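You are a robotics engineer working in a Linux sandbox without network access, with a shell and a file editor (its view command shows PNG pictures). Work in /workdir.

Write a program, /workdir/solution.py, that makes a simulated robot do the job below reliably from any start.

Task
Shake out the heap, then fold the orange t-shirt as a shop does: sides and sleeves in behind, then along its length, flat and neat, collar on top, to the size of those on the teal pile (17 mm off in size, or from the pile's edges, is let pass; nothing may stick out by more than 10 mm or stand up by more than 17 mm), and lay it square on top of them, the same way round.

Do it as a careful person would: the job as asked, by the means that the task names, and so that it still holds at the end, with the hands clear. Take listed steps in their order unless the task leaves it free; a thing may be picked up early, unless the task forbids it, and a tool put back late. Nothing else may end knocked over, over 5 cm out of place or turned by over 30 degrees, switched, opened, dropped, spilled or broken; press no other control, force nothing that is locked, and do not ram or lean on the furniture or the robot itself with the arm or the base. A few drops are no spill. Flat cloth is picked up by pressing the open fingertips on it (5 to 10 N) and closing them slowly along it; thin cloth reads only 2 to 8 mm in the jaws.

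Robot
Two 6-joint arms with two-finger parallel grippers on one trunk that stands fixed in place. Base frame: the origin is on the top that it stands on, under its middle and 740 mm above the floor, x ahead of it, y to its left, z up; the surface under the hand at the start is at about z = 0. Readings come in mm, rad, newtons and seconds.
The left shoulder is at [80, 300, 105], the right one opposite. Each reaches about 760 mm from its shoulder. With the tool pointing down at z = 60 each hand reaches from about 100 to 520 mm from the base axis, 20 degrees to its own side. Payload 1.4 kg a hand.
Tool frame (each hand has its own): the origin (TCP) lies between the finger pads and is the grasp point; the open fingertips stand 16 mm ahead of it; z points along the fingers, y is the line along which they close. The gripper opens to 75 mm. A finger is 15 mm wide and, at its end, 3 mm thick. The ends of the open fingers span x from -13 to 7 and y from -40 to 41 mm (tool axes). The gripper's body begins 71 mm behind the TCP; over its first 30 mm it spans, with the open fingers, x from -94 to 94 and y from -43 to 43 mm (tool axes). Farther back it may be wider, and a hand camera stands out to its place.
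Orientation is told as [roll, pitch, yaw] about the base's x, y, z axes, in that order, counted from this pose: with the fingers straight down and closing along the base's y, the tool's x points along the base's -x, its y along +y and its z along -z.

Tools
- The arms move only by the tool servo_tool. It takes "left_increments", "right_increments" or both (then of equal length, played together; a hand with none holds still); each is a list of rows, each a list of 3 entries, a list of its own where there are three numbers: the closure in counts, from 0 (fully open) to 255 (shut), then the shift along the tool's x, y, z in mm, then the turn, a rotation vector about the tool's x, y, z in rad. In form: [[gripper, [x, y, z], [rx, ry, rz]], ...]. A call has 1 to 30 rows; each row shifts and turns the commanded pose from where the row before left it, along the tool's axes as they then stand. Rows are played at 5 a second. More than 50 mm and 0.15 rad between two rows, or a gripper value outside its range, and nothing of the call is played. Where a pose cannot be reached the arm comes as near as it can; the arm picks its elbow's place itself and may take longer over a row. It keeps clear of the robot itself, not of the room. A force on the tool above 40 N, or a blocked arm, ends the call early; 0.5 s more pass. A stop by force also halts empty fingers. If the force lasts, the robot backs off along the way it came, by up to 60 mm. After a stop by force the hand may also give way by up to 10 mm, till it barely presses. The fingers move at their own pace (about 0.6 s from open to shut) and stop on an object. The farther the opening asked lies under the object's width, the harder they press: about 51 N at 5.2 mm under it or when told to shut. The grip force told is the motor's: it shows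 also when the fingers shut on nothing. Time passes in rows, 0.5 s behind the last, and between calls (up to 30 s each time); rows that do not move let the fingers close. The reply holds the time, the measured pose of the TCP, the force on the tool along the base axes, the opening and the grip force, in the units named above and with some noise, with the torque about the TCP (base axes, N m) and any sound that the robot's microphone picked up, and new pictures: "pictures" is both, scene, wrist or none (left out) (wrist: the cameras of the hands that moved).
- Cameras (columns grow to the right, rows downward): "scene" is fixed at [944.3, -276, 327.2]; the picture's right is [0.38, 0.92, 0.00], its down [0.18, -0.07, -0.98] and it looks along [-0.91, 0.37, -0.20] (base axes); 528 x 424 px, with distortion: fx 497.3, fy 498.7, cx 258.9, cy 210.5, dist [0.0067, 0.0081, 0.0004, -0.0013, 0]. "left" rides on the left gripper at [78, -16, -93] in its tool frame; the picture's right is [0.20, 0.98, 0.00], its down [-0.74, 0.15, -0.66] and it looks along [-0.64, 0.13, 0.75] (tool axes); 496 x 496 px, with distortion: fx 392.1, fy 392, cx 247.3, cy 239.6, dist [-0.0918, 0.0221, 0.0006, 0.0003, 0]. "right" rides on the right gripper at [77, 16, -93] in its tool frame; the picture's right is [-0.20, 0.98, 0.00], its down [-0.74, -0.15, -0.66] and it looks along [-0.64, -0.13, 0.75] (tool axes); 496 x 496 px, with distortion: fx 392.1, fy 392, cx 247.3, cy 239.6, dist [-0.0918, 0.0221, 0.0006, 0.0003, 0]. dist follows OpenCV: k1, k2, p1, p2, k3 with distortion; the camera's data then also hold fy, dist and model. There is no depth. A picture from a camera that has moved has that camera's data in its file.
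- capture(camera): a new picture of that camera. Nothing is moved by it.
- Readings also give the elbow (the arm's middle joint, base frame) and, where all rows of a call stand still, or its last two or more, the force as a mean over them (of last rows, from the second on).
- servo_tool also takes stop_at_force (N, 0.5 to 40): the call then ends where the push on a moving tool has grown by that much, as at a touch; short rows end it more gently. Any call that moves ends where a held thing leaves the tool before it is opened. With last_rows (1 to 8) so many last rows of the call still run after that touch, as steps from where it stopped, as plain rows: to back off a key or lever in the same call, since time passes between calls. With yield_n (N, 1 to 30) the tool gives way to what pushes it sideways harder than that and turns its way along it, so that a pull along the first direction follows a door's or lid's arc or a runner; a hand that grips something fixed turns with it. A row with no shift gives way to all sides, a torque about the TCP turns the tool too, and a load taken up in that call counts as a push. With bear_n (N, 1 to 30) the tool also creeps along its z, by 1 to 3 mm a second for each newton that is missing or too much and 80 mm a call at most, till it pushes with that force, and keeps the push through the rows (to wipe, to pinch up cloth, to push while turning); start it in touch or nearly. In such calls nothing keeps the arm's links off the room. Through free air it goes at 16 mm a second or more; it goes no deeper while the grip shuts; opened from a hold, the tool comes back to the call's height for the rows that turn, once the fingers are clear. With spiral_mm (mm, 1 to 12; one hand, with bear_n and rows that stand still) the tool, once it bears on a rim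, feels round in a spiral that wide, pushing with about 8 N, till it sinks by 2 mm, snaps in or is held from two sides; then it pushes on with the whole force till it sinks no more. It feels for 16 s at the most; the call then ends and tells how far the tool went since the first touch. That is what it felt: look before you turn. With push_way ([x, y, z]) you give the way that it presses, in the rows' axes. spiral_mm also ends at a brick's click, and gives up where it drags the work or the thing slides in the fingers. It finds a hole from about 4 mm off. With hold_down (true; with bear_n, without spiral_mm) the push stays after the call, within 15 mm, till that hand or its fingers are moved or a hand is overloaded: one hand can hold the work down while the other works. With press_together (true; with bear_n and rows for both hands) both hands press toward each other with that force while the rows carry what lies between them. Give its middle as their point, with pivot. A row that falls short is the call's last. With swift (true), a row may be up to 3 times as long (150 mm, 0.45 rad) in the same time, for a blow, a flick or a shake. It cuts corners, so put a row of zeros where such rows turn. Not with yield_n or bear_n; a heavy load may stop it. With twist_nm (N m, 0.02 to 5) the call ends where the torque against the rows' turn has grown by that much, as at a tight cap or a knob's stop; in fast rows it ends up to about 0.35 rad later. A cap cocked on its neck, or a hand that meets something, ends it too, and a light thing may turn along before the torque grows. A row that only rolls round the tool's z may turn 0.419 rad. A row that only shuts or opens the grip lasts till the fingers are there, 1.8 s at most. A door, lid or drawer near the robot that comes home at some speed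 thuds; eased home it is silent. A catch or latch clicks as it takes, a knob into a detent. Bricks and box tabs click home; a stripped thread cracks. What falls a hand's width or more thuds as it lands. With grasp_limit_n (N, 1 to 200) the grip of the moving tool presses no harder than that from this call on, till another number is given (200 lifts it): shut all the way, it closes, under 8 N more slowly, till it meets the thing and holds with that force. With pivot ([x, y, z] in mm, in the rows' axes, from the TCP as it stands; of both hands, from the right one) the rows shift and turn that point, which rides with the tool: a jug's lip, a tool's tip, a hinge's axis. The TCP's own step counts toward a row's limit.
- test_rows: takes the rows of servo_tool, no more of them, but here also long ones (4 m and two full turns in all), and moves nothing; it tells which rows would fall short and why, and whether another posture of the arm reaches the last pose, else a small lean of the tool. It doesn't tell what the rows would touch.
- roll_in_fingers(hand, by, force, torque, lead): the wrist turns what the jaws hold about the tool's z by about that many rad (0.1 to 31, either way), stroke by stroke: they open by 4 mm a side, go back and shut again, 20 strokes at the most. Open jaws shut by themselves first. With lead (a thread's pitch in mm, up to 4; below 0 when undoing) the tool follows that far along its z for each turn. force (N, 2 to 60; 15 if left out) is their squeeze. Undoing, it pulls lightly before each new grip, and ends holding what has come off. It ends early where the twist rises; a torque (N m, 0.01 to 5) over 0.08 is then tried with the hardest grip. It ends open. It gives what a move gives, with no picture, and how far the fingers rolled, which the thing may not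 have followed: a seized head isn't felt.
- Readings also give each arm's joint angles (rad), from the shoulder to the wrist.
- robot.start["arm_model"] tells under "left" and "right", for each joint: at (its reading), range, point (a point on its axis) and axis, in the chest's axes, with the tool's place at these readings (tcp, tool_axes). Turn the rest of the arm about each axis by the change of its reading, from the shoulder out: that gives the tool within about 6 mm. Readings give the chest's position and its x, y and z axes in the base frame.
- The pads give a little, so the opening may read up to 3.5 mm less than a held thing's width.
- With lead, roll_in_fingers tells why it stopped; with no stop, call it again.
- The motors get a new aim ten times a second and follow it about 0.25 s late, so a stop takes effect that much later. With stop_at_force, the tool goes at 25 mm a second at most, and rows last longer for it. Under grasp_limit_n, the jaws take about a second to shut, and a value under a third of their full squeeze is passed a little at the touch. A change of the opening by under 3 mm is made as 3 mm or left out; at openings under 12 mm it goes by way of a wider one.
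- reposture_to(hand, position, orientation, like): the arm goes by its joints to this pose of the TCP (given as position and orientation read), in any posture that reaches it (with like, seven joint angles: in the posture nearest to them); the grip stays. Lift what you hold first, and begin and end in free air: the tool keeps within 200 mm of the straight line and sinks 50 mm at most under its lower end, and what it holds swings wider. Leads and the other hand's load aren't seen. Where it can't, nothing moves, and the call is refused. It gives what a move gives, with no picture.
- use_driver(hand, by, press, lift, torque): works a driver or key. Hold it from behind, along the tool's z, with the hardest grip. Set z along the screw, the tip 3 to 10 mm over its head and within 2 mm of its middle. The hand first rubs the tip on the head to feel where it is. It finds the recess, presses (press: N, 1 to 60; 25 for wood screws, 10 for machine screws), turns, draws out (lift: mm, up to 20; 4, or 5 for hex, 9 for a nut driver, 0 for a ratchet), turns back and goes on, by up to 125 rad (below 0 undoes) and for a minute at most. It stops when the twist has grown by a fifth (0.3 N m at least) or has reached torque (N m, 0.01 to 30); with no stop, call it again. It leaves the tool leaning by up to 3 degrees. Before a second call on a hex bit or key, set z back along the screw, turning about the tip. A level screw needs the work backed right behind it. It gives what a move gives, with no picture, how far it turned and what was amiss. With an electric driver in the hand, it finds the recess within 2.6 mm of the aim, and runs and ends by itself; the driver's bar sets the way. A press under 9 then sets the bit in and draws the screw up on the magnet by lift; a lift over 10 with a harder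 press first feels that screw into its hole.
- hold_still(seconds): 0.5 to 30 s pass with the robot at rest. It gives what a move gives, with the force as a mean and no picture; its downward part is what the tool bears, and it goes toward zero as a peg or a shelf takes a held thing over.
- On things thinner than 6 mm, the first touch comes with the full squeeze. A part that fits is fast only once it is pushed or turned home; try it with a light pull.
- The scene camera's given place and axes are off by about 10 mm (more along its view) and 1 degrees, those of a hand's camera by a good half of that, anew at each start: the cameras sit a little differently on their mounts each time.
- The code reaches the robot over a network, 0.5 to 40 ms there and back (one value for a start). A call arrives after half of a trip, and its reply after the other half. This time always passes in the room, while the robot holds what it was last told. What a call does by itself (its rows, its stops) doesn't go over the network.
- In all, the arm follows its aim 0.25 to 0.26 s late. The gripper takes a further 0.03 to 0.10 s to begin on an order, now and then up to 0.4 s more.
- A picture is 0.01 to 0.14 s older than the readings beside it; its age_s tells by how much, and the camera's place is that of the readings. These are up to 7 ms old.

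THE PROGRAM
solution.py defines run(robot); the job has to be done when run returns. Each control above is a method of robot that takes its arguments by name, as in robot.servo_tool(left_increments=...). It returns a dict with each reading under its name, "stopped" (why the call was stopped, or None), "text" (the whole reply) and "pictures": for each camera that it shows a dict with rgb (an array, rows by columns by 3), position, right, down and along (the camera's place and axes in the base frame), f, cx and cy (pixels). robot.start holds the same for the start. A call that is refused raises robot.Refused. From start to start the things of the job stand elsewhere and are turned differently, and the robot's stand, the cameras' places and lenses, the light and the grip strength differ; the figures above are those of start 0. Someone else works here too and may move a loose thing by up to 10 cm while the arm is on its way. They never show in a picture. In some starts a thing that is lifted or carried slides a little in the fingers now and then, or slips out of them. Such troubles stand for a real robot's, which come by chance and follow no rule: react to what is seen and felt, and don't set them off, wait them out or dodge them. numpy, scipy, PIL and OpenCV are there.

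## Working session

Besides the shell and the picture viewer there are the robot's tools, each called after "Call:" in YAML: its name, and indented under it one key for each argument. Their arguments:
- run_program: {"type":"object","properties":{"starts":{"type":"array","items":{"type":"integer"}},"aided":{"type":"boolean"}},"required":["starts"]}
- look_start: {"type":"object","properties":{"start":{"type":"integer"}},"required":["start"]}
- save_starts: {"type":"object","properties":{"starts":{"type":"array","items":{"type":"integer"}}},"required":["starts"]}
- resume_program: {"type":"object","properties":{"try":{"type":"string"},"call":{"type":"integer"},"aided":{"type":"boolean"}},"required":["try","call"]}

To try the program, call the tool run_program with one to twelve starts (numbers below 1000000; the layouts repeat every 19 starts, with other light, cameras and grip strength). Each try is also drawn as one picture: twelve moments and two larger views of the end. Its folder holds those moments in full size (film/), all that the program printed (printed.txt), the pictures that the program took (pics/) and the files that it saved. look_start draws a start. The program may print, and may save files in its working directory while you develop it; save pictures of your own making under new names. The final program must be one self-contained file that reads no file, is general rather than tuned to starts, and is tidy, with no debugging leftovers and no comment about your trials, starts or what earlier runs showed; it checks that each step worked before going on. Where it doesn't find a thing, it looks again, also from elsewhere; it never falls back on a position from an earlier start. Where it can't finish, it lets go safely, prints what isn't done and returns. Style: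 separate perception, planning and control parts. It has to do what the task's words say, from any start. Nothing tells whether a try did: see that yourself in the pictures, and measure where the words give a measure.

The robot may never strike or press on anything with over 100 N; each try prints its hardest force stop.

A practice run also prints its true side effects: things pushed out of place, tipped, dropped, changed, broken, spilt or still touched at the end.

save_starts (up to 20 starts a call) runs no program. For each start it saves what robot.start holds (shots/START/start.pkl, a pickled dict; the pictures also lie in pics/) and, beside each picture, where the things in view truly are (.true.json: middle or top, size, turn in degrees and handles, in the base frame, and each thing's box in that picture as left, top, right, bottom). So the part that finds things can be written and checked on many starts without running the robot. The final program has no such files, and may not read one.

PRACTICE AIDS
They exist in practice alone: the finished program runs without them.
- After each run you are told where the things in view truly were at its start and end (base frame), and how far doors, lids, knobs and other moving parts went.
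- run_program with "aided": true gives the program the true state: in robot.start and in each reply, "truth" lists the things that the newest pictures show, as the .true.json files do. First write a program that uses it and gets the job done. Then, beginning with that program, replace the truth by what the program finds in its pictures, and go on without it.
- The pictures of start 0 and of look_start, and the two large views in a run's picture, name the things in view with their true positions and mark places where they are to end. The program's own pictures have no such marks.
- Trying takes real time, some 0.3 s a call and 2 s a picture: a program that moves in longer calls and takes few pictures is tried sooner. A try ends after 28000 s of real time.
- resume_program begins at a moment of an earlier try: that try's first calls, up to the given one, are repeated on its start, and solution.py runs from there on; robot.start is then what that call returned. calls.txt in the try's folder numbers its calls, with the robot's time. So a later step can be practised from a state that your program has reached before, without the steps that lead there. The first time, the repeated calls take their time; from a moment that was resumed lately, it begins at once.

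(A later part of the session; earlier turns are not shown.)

View /workdir/tmp.png

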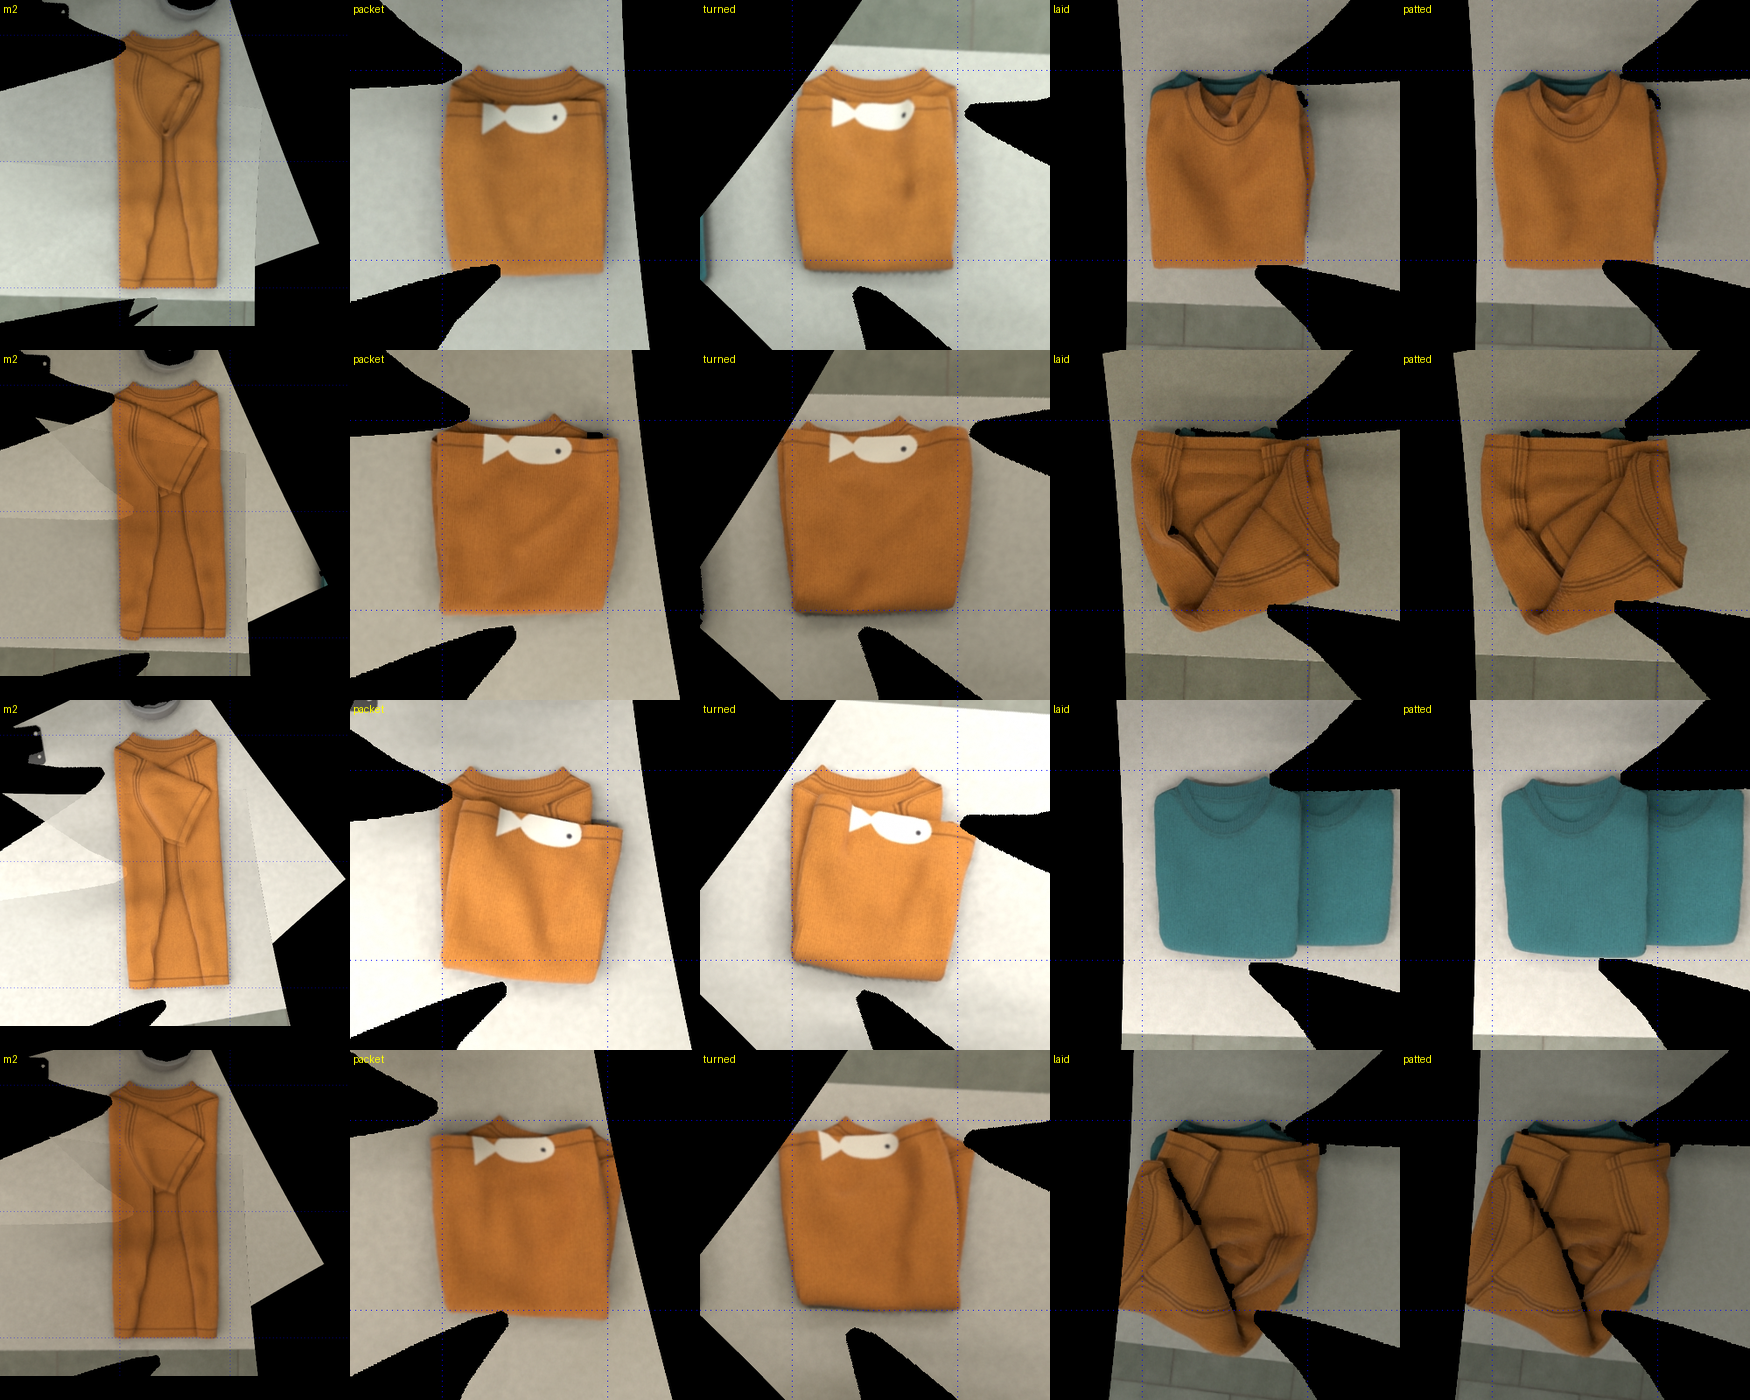

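```bash
cd /workdir && ls . src dev runs && wc -l src/*.py dev/*.py && cat src/a_head.py
```

```text
.:
__pycache__
all_scene.png
cache
dev
pics
runs
shots
solution.py
src
start0
tmp.png
tmp1.png

dev:
cal.py
cal2.py
cal3.py
cal4.py
crop.py
e1.py
e10.py
e11.py
e12.py
e13.py
e14.py
e15.py
e16.py
e17.py
e18.py
e19.py
e2.py
e3.py
e4.py
e5.py
e6.py
e7.py
e8.py
e8r.py
g1.py
g2.py
g3.py
g4.py
kin.py
layouts.py
lib0.py
load.py
m1.py
mk.sh
p1.py
p2.py
p3.py
p4.py
p5.py
prim.py
prim2.py
prim3.py
prim4.py
prim5.py
prim6.py
prim7.py
prim8.py
prim9.py
sheet.py
t1.py
tips.py
views.py

runs:
002_start1
004_start5
005_start0
005_start10
005_start16
005_start5
006_start1
006_start12
006_start14
006_start16
006_start2
006_start3
006_start5
006_start6
007_start1
007_start12
007_start2
007_start6
008_start1
009_start2
009_start5
010_start1
010_start14
010_start2
010_start6
011_start1
011_start12
011_start14
011_start2
011_start21
011_start24
011_start5
011_start6
012_start12
012_start13
012_start17
012_start2
012_start21
012_start24
012_start4
012_start5
013_start12
013_start13
013_start17
013_start2
013_start21
013_start24
013_start4
013_start5
014_start2
015_start13
016_start13
017_start13
018_start13
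019_start12
019_start13
019_start17
019_start2
019_start21
019_start24
019_start4
019_start5
020_start12
020_start13
020_start17
020_start2
020_start21
020_start24
020_start4
020_start5
021_start12
021_start13
021_start17
021_start2
021_start21
021_start24
021_start4
021_start5
022_start12
022_start17
022_start2
022_start5
023_start12
023_start17
023_start2
023_start5
024_start2
025_start2
026_start12
026_start17
026_start2
026_start5

src:
a_head.py
b2_plan.py
b_percept.py
c_control.py
d_survey.py
x_dev.py
   155 src/a_head.py
   193 src/b2_plan.py
   288 src/b_percept.py
   161 src/c_control.py
    40 src/d_survey.py
    63 src/x_dev.py
    79 dev/cal.py
    41 dev/cal2.py
    82 dev/cal3.py
    14 dev/cal4.py
    13 dev/crop.py
    16 dev/e1.py
    21 dev/e10.py
    53 dev/e11.py
    15 dev/e12.py
    21 dev/e13.py
     9 dev/e14.py
    40 dev/e15.py
    43 dev/e16.py
    51 dev/e17.py
    24 dev/e18.py
    48 dev/e19.py
    18 dev/e2.py
     8 dev/e3.py
    26 dev/e4.py
    42 dev/e5.py
    14 dev/e6.py
    45 dev/e7.py
    27 dev/e8.py
     7 dev/e8r.py
    11 dev/g1.py
    44 dev/g2.py
    16 dev/g3.py
    21 dev/g4.py
    34 dev/kin.py
    19 dev/layouts.py
    60 dev/lib0.py
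    12 dev/load.py
    12 dev/m1.py
    30 dev/p1.py
    24 dev/p2.py
    30 dev/p3.py
    22 dev/p4.py
    30 dev/p5.py
    63 dev/prim.py
    76 dev/prim2.py
    58 dev/prim3.py
    28 dev/prim4.py
    19 dev/prim5.py
    80 dev/prim6.py
   109 dev/prim7.py
    68 dev/prim8.py
    78 dev/prim9.py
    13 dev/sheet.py
     9 dev/t1.py
    15 dev/tips.py
    13 dev/views.py
  2651 total
"""Fold the orange t-shirt as a shop does and lay it on the teal pile."""
import itertools
from dataclasses import dataclass

import cv2
import numpy as np
from scipy.spatial.transform import Rotation

HANDS = ("left", "right")
UP = np.array([0.0, 0.0, 1.0])
TOOL_DOWN = np.diag([-1.0, 1.0, -1.0])
TIP = np.array([0.0, 0.0, 16.0])        # the point between the fingertips, tool axes
FULL_OPEN = 75.0


class Trouble(Exception):
    """A step that could not be done."""


# ---------------------------------------------------------------- geometry

def cross(a, b):
    return np.stack([a[..., 1] * b[..., 2] - a[..., 2] * b[..., 1],
                     a[..., 2] * b[..., 0] - a[..., 0] * b[..., 2],
                     a[..., 0] * b[..., 1] - a[..., 1] * b[..., 0]], -1)


def turn(vector):
    """Rotation matrix of a rotation vector."""
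    return cv2.Rodrigues(np.asarray(vector, float))[0]


def turn_between(first, second):
    """Rotation vector, in the outer frame, that takes one orientation to another."""
    return Rotation.from_matrix(second @ first.T).as_rotvec()


def unit(vector):
    return np.asarray(vector, float) / np.linalg.norm(vector)


def heading(angle):
    return np.array([np.cos(angle), np.sin(angle)])


def bearing(vector):
    return float(np.arctan2(vector[1], vector[0]))


def wrap(angle):
    return (angle + np.pi) % (2 * np.pi) - np.pi


def lifted(point, z):
    return np.array([point[0], point[1], z], float)


@dataclass
class Frame:
    """A frame on the table. For a shirt, u runs from the collar to the hem and v across."""
    origin: np.ndarray
    angle: float

    @property
    def axes(self):
        return np.array([heading(self.angle), heading(self.angle + np.pi / 2)])

    def world(self, uv):
        return np.asarray(uv, float) @ self.axes + self.origin

    def local(self, xy):
        return (np.asarray(xy, float)[..., :2] - self.origin) @ self.axes.T


def nearest_edge(points, polygon):
    """For each point: distance outside the nearest edge's line, its normal, and the plain distance."""
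    along = np.roll(polygon, -1, 0) - polygon
    offset = points[:, None] - polygon
    share = np.clip((offset * along).sum(2) / (along * along).sum(1), 0, 1)
    offset = offset - share[..., None] * along
    distance = np.linalg.norm(offset, axis=2)
    row, edge = np.arange(len(points)), distance.argmin(1)
    normal = np.c_[along[edge, 1], -along[edge, 0]]
    normal /= np.linalg.norm(normal, axis=1)[:, None]
    return (offset[row, edge] * normal).sum(1), normal, distance[row, edge]


class Arm:
    """Kinematics of one arm, as its motors read it and as it truly stands.

    The errors are: joint offsets (6), the camera's shift and turn on its mount (6),
    the foot's shift (3) and tilt (2), and the gains of the first four joints (4).
    """
    JOINTS = [0, 1, 3, 4, 5, 6]
    SPREAD = np.r_[0.015, 0.015, 0.02, 0.05, 0.04, 0.06, 4, 4, 7, [0.012] * 3, [25] * 3, [0.005] * 2, [0.005] * 4]
    FLEX = np.array([0, 0.0010, 0.0025, 0.0035, 0.005, 0.007])     # rad for each N m of weight
    MASSES = np.array([1.2, 1.0, 1.3])
    STIFFNESS = np.array([80.0, 80, 80, 10, 10, 10])               # N m for each rad

    def __init__(self, model, chest):
        self.home = np.array(model["at"])[self.JOINTS]
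        self.limits = np.array(model["range"])[self.JOINTS]
        self.limits[1, 0] = -0.7            # the elbow stays off what is behind the robot
        self.points = np.array(model["point"])[self.JOINTS] + chest
        self.axes = np.array([unit(model["axis"][j]) for j in self.JOINTS])
        self.tcp = np.array(model["tcp"]) + chest
        self.tool = Rotation.from_matrix(np.array(model["tool_axes"]).T).as_matrix()
        self.foot = self.points[0, :2]
        self.errors = np.zeros(len(self.SPREAD))

    def chain(self, q):
        """TCP, tool axes, joint points and joint axes by the motors' readings."""
        rotation, shift, points, axes = np.eye(3), np.zeros(3), [], []
        for point, axis, angle in zip(self.points, self.axes, q - self.home):
            points.append(rotation @ point + shift)
            axes.append(rotation @ axis)
            rotation = rotation @ turn(axis * angle)
            shift = points[-1] - rotation @ point
        return rotation @ self.tcp + shift, rotation @ self.tool, np.array(points), np.array(axes)

    def posture(self, q, chain=None):
        """All that the errors' effect depends on at these readings."""
        tcp, _, points, axes = chain or self.chain(q)
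        centres = np.array([points[1] + points[2], points[2] + points[3], points[4] + tcp]) / 2
        borne = np.arange(6)[:, None] <= np.array([1, 2, 5])
        lever = (cross(centres - points[:, None], -0.0098 * UP) * axes[:, None]).sum(2)
        return q, points, axes, (lever * borne) @ self.MASSES

    def correction(self, posture, errors=None):
        """Rotation and shift that take the hand from where it is read to where it is."""
        errors = self.errors if errors is None else errors
        q, points, axes, torque = posture
        slip = errors[:6] + self.FLEX * torque + np.r_[errors[17:21], 0, 0] * (q - self.home)
        rotation = turn([errors[15], errors[16], 0])
        shift = points[0] - rotation @ points[0] + errors[12:15]
        for point, axis, angle in zip(points, axes, slip):
            fixed = rotation @ point + shift
            rotation = rotation @ turn(axis * angle)
            shift = fixed - rotation @ point
        return rotation, shift

    def true_pose(self, q):
        """Where the fingertips are, and the tool's axes."""
        tcp, tool, _, _ = chain = self.chain(q)
        rotation, shift = self.correction(self.posture(q, chain))
        return rotation @ (tcp + tool @ TIP) + shift, rotation @ tool

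    def pressing(self, q, newtons):
        """Readings to ask for so that the soft joints, held at q, push the fingertips down with this force."""
        tcp, tool, points, axes = self.chain(q)
        return q + cross(axes, tcp + tool @ TIP - points) @ (-newtons * UP) / 1000 / self.STIFFNESS

    def seed(self, tip, roll):
        """Readings from which the solver finds the usual posture for this place."""
        return np.array([bearing(tip[:2] - self.foot) * self.axes[0, 2], 0.3, 1.7, 0.9, 1.57, np.clip(roll, -3, 3)])
```

```bash
cd /workdir && cat src/b_percept.py
```

```text
# ---------------------------------------------------------------- perception

# Half of the garment's pattern in its own frame, from the hem's corner to the back of the neck.
PATTERN = np.array([[434.5, 166.5], [168, 166.5], [186, 204], [97, 261], [84, 252],
                    [33, 162], [-5, 67.5], [-16.5, 54.5], [-5.5, 33]])
OUTLINE = np.vstack([PATTERN, [[0, 0]], PATTERN[::-1] * [1, -1]])
CLOTH_Z = 3.0
SEEN_TIPS = np.array([[3.5, -40.5, 18.0], [3.5, 40.5, 18.0]])    # the open tips' corners, tool axes
HIDDEN, TABLE, ORANGE, TEAL = range(4)


def grown(mask, pixels):
    return cv2.dilate(mask.astype(np.uint8), np.ones((2 * pixels + 1,) * 2, np.uint8)) > 0


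def cleaned(mask, pixels):
    return cv2.morphologyEx(mask.astype(np.uint8), cv2.MORPH_OPEN, np.ones((pixels, pixels), np.uint8)) > 0


def classify(rgb):
    """Label each pixel by its colour; the robot's dark parts hide what lies behind them."""
    image = cv2.GaussianBlur(rgb.astype(np.float32), (0, 0), 0.8)
    red, green, blue = np.moveaxis(image, 2, 0)
    total = image.sum(2) + 15
    orange = cleaned(((red - blue) / total > 0.24) & (red > 55), 3)
    teal = cleaned((np.minimum(green, blue + 6) - red) / total > 0.12, 3)
    dark = cleaned((image.max(2) < 75) & ~orange & ~teal, 5)
    labels = np.full(red.shape, TABLE, np.uint8)
    labels[dark] = HIDDEN
    labels[teal] = TEAL
    labels[orange] = ORANGE
    return labels


class View:
    """One picture, and the way between its pixels and the room."""

    def __init__(self, picture, arm=None, q=None):
        self.rgb, self.arm = picture["rgb"], arm
        self.lens = np.array([[picture["f"], 0, picture["cx"]], [0, picture["fy"], picture["cy"]], [0, 0, 1]])
        self.distortion = np.array(picture["dist"], float)
        axes = np.c_[picture["right"], picture["down"], picture["along"]]
        self.given = np.array(picture["position"], float), Rotation.from_matrix(axes).as_matrix()
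        self.posture = arm.posture(q) if arm else None
        self.labels = classify(self.rgb)

    def on_mount(self, errors):
        place, axes = self.given
        return place + axes @ errors[6:9], axes @ turn(errors[9:12])

    def camera(self, errors=None):
        """The camera's place and axes, with the arm's errors taken out."""
        if self.arm is None:
            return self.given
        errors = self.arm.errors if errors is None else errors
        rotation, shift = self.arm.correction(self.posture, errors)
        place, axes = self.on_mount(errors)
        return rotation @ place + shift, rotation @ axes

    def rays(self, pixels):
        flat = cv2.undistortPoints(np.float64(pixels).reshape(-1, 1, 2), self.lens, self.distortion)
        return np.c_[flat.reshape(-1, 2), np.ones(len(pixels))]

    def ground(self, pixels, z):
        place, axes = self.camera()
        rays = self.rays(pixels) @ axes.T
        return place[:2] + rays[:, :2] * (z - place[2]) / np.minimum(rays[:, 2:], -0.02)

    def pixels(self, points):
        """Where points of the room show; those out of the lens's field fall far outside."""
        place, axes = self.camera()
        local = (points - place) @ axes
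        flat = local[..., :2] / np.maximum(local[..., 2:], 1.0)
        square = np.minimum((flat * flat).sum(-1, keepdims=True), 1.5)
        flat = flat * (1 + self.distortion[0] * square + self.distortion[1] * square * square)
        flat[local[..., 2] < 1] = -9
        return np.float32(np.clip(flat, -9, 9) * self.lens[[0, 1], [0, 1]] + self.lens[:2, 2])

    def sample(self, image, points, smooth=False):
        return cv2.remap(image, self.pixels(points), None, cv2.INTER_LINEAR if smooth else cv2.INTER_NEAREST)

    def hide_links(self, joints, radius=60.0):
        """Blank what a chain of links may cover, but for cloth that plainly shows there."""
        place, axes = self.camera()
        points = np.vstack([np.linspace(a, b, 12) for a, b in zip(joints, joints[1:])])
        cover = np.zeros_like(self.labels)
        for pixel, depth in zip(self.pixels(points), (points - place) @ axes[:, 2]):
            if depth > 40:
                cv2.circle(cover, (int(pixel[0]), int(pixel[1])), int(self.lens[0, 0] * radius / depth), 1, -1)
        self.labels[(cover > 0) & (self.labels == TABLE)] = HIDDEN

    def outline(self, label, step=4, beside=(TABLE,)):
        """Pixels on the edge of a thing, where only the given things lie beside it."""
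        unsure = grown(~np.isin(self.labels, (label, *beside)), 6)
        unsure[:3] = unsure[-3:] = unsure[:, :3] = unsure[:, -3:] = True
        contours, _ = cv2.findContours(np.uint8(self.labels == label), cv2.RETR_EXTERNAL, cv2.CHAIN_APPROX_NONE)
        pixels = np.vstack([np.zeros((0, 2), int)] + [c[::step, 0] for c in contours if cv2.contourArea(c) > 600])
        return pixels[~unsure[pixels[:, 1], pixels[:, 0]]]


def find_fingers(views):
    """The open gripper's mask in a hand's pictures: it is dark in all of them. Also its two tips."""
    bright = np.percentile([cv2.GaussianBlur(v.rgb, (0, 0), 1).max(2) for v in views], 85, axis=0)
    count, parts, stats, _ = cv2.connectedComponentsWithStats(np.uint8(bright < 0.6 * np.median(bright[:130])))
    low = stats[:, cv2.CC_STAT_TOP] + stats[:, cv2.CC_STAT_HEIGHT] > 0.85 * len(bright)
    mask = np.isin(parts, [k for k in range(1, count) if low[k] and stats[k, cv2.CC_STAT_AREA] > 3000])
    tips = []
    for first, last in ((60, 250), (280, 440)):
        rows, columns = np.nonzero(mask[:, first:last])
        if len(rows) == 0:
            return mask, None
        tips.append([first + columns[rows <= rows.min() + 3].mean(), rows.min()])
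    return mask, np.array(tips)


class TopView:
    """The table seen from above, put together from several views for a plane at height z."""

    def __init__(self, views, frame, u_range, v_range, z, cell=2.0):
        self.frame, self.cell = frame, cell
        self.u, self.v = np.arange(*u_range, cell), np.arange(*v_range, cell)
        self.uv = np.stack(np.meshgrid(self.u, self.v, indexing="ij"), -1)
        points = np.dstack([frame.world(self.uv), np.full(self.uv.shape[:2], z)])
        votes = np.zeros((4, *self.uv.shape[:2]))
        colour = np.zeros(points.shape)
        for view in views:
            labels = view.sample(view.labels, points)
            ray = points - view.camera()[0]
            weight = (labels != HIDDEN) * (ray[..., 2] ** 2 / (ray * ray).sum(2)) ** 8
            colour += weight[..., None] * view.sample(view.rgb, points, smooth=True)
            for label in (TABLE, ORANGE, TEAL):
                votes[label] += weight * (labels == label)
        self.labels = votes.argmax(0)
        self.rgb = np.uint8(colour / np.maximum(votes.sum(0), 1e-30)[..., None])

    def blob(self, label):
        """Mask of the largest patch of a thing, its holes filled."""
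        contours, _ = cv2.findContours(np.uint8(cleaned(self.labels == label, 3)),
                                       cv2.RETR_EXTERNAL, cv2.CHAIN_APPROX_NONE)
        mask = np.zeros(self.labels.shape, np.uint8)
        if contours:
            cv2.drawContours(mask, [max(contours, key=cv2.contourArea)], -1, 1, -1)
        return mask > 0


def whole_table(views, z):
    return TopView(views, Frame(np.zeros(2), 0.0), (-50, 900), (-850, 850), z, cell=5.0)


def match_pattern(top):
    """The frame in which the flat shirt's pattern best covers the orange, and the share that agrees."""
    blob = top.blob(ORANGE)
    if blob.sum() * top.cell ** 2 < 20000:
        return None, 0.0
    score = np.float32(blob) - np.float32((top.labels != HIDDEN) & ~blob)
    half = int(330 / top.cell)
    score = np.pad(score, half)
    middle, best = np.array([210.0, 0.0]), (-np.inf, None)
    for angle in np.radians(np.arange(-180, 180, 4)):
        shape = np.zeros((2 * half + 1,) * 2, np.float32)
        corners = Frame(np.zeros(2), angle).world(OUTLINE - middle) / top.cell + half
        cv2.fillPoly(shape, [np.int32(np.round(corners[:, ::-1]))], 1.0)
        _, value, _, (column, row) = cv2.minMaxLoc(cv2.matchTemplate(score, shape, cv2.TM_CCORR))
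        if value > best[0]:
            centre = top.frame.world(top.uv[row, column])
            best = value, Frame(centre - middle[0] * heading(angle), angle)
    return best[1], best[0] / blob.sum()


def slopes(function, values, indices=None):
    """Jacobian by small steps."""
    base = function(values)
    result = np.zeros((len(base), len(values)))
    for k in range(len(values)) if indices is None else indices:
        result[:, k] = (function(values + 1e-5 * (np.arange(len(values)) == k)) - base) / 1e-5
    return base, result


def calibrate(arms, views, tips, shirt):
    """Fit both arms' errors and the shirt's frame so that all views show the flat shirt's pattern.

    The fingertips in the pictures tie each camera to its hand, and the hands are true at their
    start pose. Returns the shirt's frame and the median misfit in mm.
    """
    size = len(Arm.SPREAD)
    spread = np.r_[Arm.SPREAD, Arm.SPREAD, 100, 100, 1]
    state = np.r_[arms["left"].errors, arms["right"].errors, shirt.origin, shirt.angle]
    span = {hand: slice(k * size, (k + 1) * size) for k, hand in enumerate(HANDS)}
    edges = [(hand, view, view.outline(ORANGE)) for hand in HANDS for view in views if view.arm is arms[hand]]
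    edges = [(hand, view, view.rays(pixels)) for hand, view, pixels in edges if len(pixels) > 10]
    misfit = [np.array([np.inf])]
    for round_ in range(14 if edges else 0):
        normal, gradient = np.diag(spread ** -2.0), np.r_[state[:-3], 0, 0, 0] / spread ** 2
        shirt, misfit = Frame(state[-3:-1], state[-1]), []

        def add(hand, residual, by_errors, weight=1.0, by_shirt=0.0):
            jacobian = np.zeros((len(residual), len(state)))
            jacobian[:, span[hand]], jacobian[:, -3:] = by_errors, by_shirt
            normal[:] += (jacobian.T * weight) @ jacobian
            gradient[:] += jacobian.T @ (weight * residual)

        for hand, view, rays in edges:
            place, axes = view.camera(state[span[hand]])

            def twist(errors):
                moved, turned = view.camera(errors)
                return np.r_[(turned @ axes.T)[[2, 0, 1], [1, 2, 0]], moved]

            rays = rays @ axes.T
            depth = (CLOTH_Z - place[2]) / np.minimum(rays[:, 2], -0.05)
            reach = rays * depth[:, None]
            uv = shirt.local(reach + place)
            residual, outward, distance = nearest_edge(uv, OUTLINE)
            across = outward @ shirt.axes
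            pull = np.c_[across, -(across * rays[:, :2]).sum(1) / np.minimum(rays[:, 2], -0.05)]
            noise = np.hypot(0.7, depth / view.lens[0, 0] * np.linalg.norm(pull, axis=1))
            weight = min(1, 25 / len(rays)) / (noise ** 2 + (distance / max(1.5, 20 * 0.6 ** round_)) ** 2)
            add(hand, residual, np.c_[cross(reach, pull), pull] @ slopes(twist, state[span[hand]])[1], weight,
                np.c_[-across, outward[:, 0] * uv[:, 1] - outward[:, 1] * uv[:, 0]])
            misfit.append(distance)
        for hand, arm in arms.items():
            view = next(v for v in views if v.arm is arm)
            tcp, tool, _, _ = arm.chain(view.posture[0])

            def tip_misfit(errors):
                place, axes = view.on_mount(errors)
                local = (SEEN_TIPS @ tool.T + tcp - place) @ axes
                return (local / local[:, 2:] - view.rays(tips[hand]))[:, :2].ravel() * view.lens[0, 0] / 2

            def start_misfit(errors):
                rotation, shift = arm.correction(arm.posture(arm.home), errors)
                return (rotation @ arm.tcp + shift - arm.tcp) / 2

            add(hand, *slopes(start_misfit, state[span[hand]]))
            if tips[hand] is not None:
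                add(hand, *slopes(tip_misfit, state[span[hand]], range(6, 12)))
        state = state - np.linalg.solve(normal, gradient)
    for hand in HANDS:
        arms[hand].errors = state[span[hand]]
    return Frame(state[-3:-1], state[-1]), float(np.median(np.concatenate(misfit)))



def find_part(views, frame, anchor, radius, search, swing, z=CLOTH_Z, cell=2.0):
    """The frame in which the pattern round the anchor fits what shows near there, and the share that agrees."""
    around = Frame(frame.world(anchor), frame.angle)
    half, wide = int(radius / cell), int(search / cell)
    span = (-(half + wide) * cell, (half + wide + 0.5) * cell)
    top = TopView(views, around, span, span, z, cell)
    seen = np.float32(top.labels == ORANGE) - np.float32(np.isin(top.labels, (TABLE, TEAL)))
    offsets = top.uv[wide:-wide, wide:-wide]
    away = np.linalg.norm(top.uv[half:-half, half:-half], axis=2) / search
    best = -np.inf, frame, 0.0
    for angle in np.linspace(-swing, swing, 2 * int(swing / 0.04) + 1):
        corners = Frame(np.zeros(2), angle).world(OUTLINE - anchor) / cell + half
        inside = np.zeros(offsets.shape[:2], np.uint8)
        cv2.fillPoly(inside, [np.int32(np.round(corners[:, ::-1] * 16))], 1, shift=4)
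        depth = cell * (cv2.distanceTransform(inside, cv2.DIST_L2, 3) + cv2.distanceTransform(1 - inside, cv2.DIST_L2, 3))
        shape = np.float32((2.0 * inside - 1) * np.exp(-depth / 12) * (np.linalg.norm(offsets, axis=2) < radius))
        agree = cv2.matchTemplate(seen, shape, cv2.TM_CCORR)
        known = cv2.matchTemplate(np.abs(seen), np.abs(shape), cv2.TM_CCORR)
        score = (agree / np.abs(shape).sum() - 4 * (known - agree) / np.abs(shape).sum()
                 - 0.04 * away ** 2 - 0.02 * (angle / swing) ** 2)
        row, column = np.unravel_index(score.argmax(), score.shape)
        if score[row, column] > best[0]:
            turned = Frame(np.zeros(2), frame.angle + angle)
            place = around.world(top.uv[row + half, column + half]) - turned.world(anchor)
            best = score[row, column], Frame(place, turned.angle), agree[row, column] / np.abs(shape).sum()
    return best[1:]


def edge_points(views, z, label=ORANGE):
    """Where a thing's outline lies in the room, if it is at height z."""
    outlines = [(view, view.outline(label, 3)) for view in views]
    return np.vstack([np.zeros((0, 2))] + [view.ground(pixels, z) for view, pixels in outlines if len(pixels)])


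def refit(views, frame, keep):
    """Follow the shirt by that part of its pattern for whose points keep holds."""
    points = edge_points(views, CLOTH_Z)
    for scale in (20, 12, 8, 5, 3, 2, 2):
        uv = frame.local(points)
        residual, outward, distance = nearest_edge(uv, OUTLINE)
        weight = keep(uv) / (1 + (distance / scale) ** 2) ** 2
        slope = np.c_[outward, outward[:, 1] * uv[:, 0] - outward[:, 0] * uv[:, 1]]
        step = np.linalg.solve((slope.T * weight) @ slope + np.diag([1, 1, 1e4]), slope.T @ (weight * residual))
        frame = Frame(frame.world(step[:2]), frame.angle + step[2])
    return frame
```

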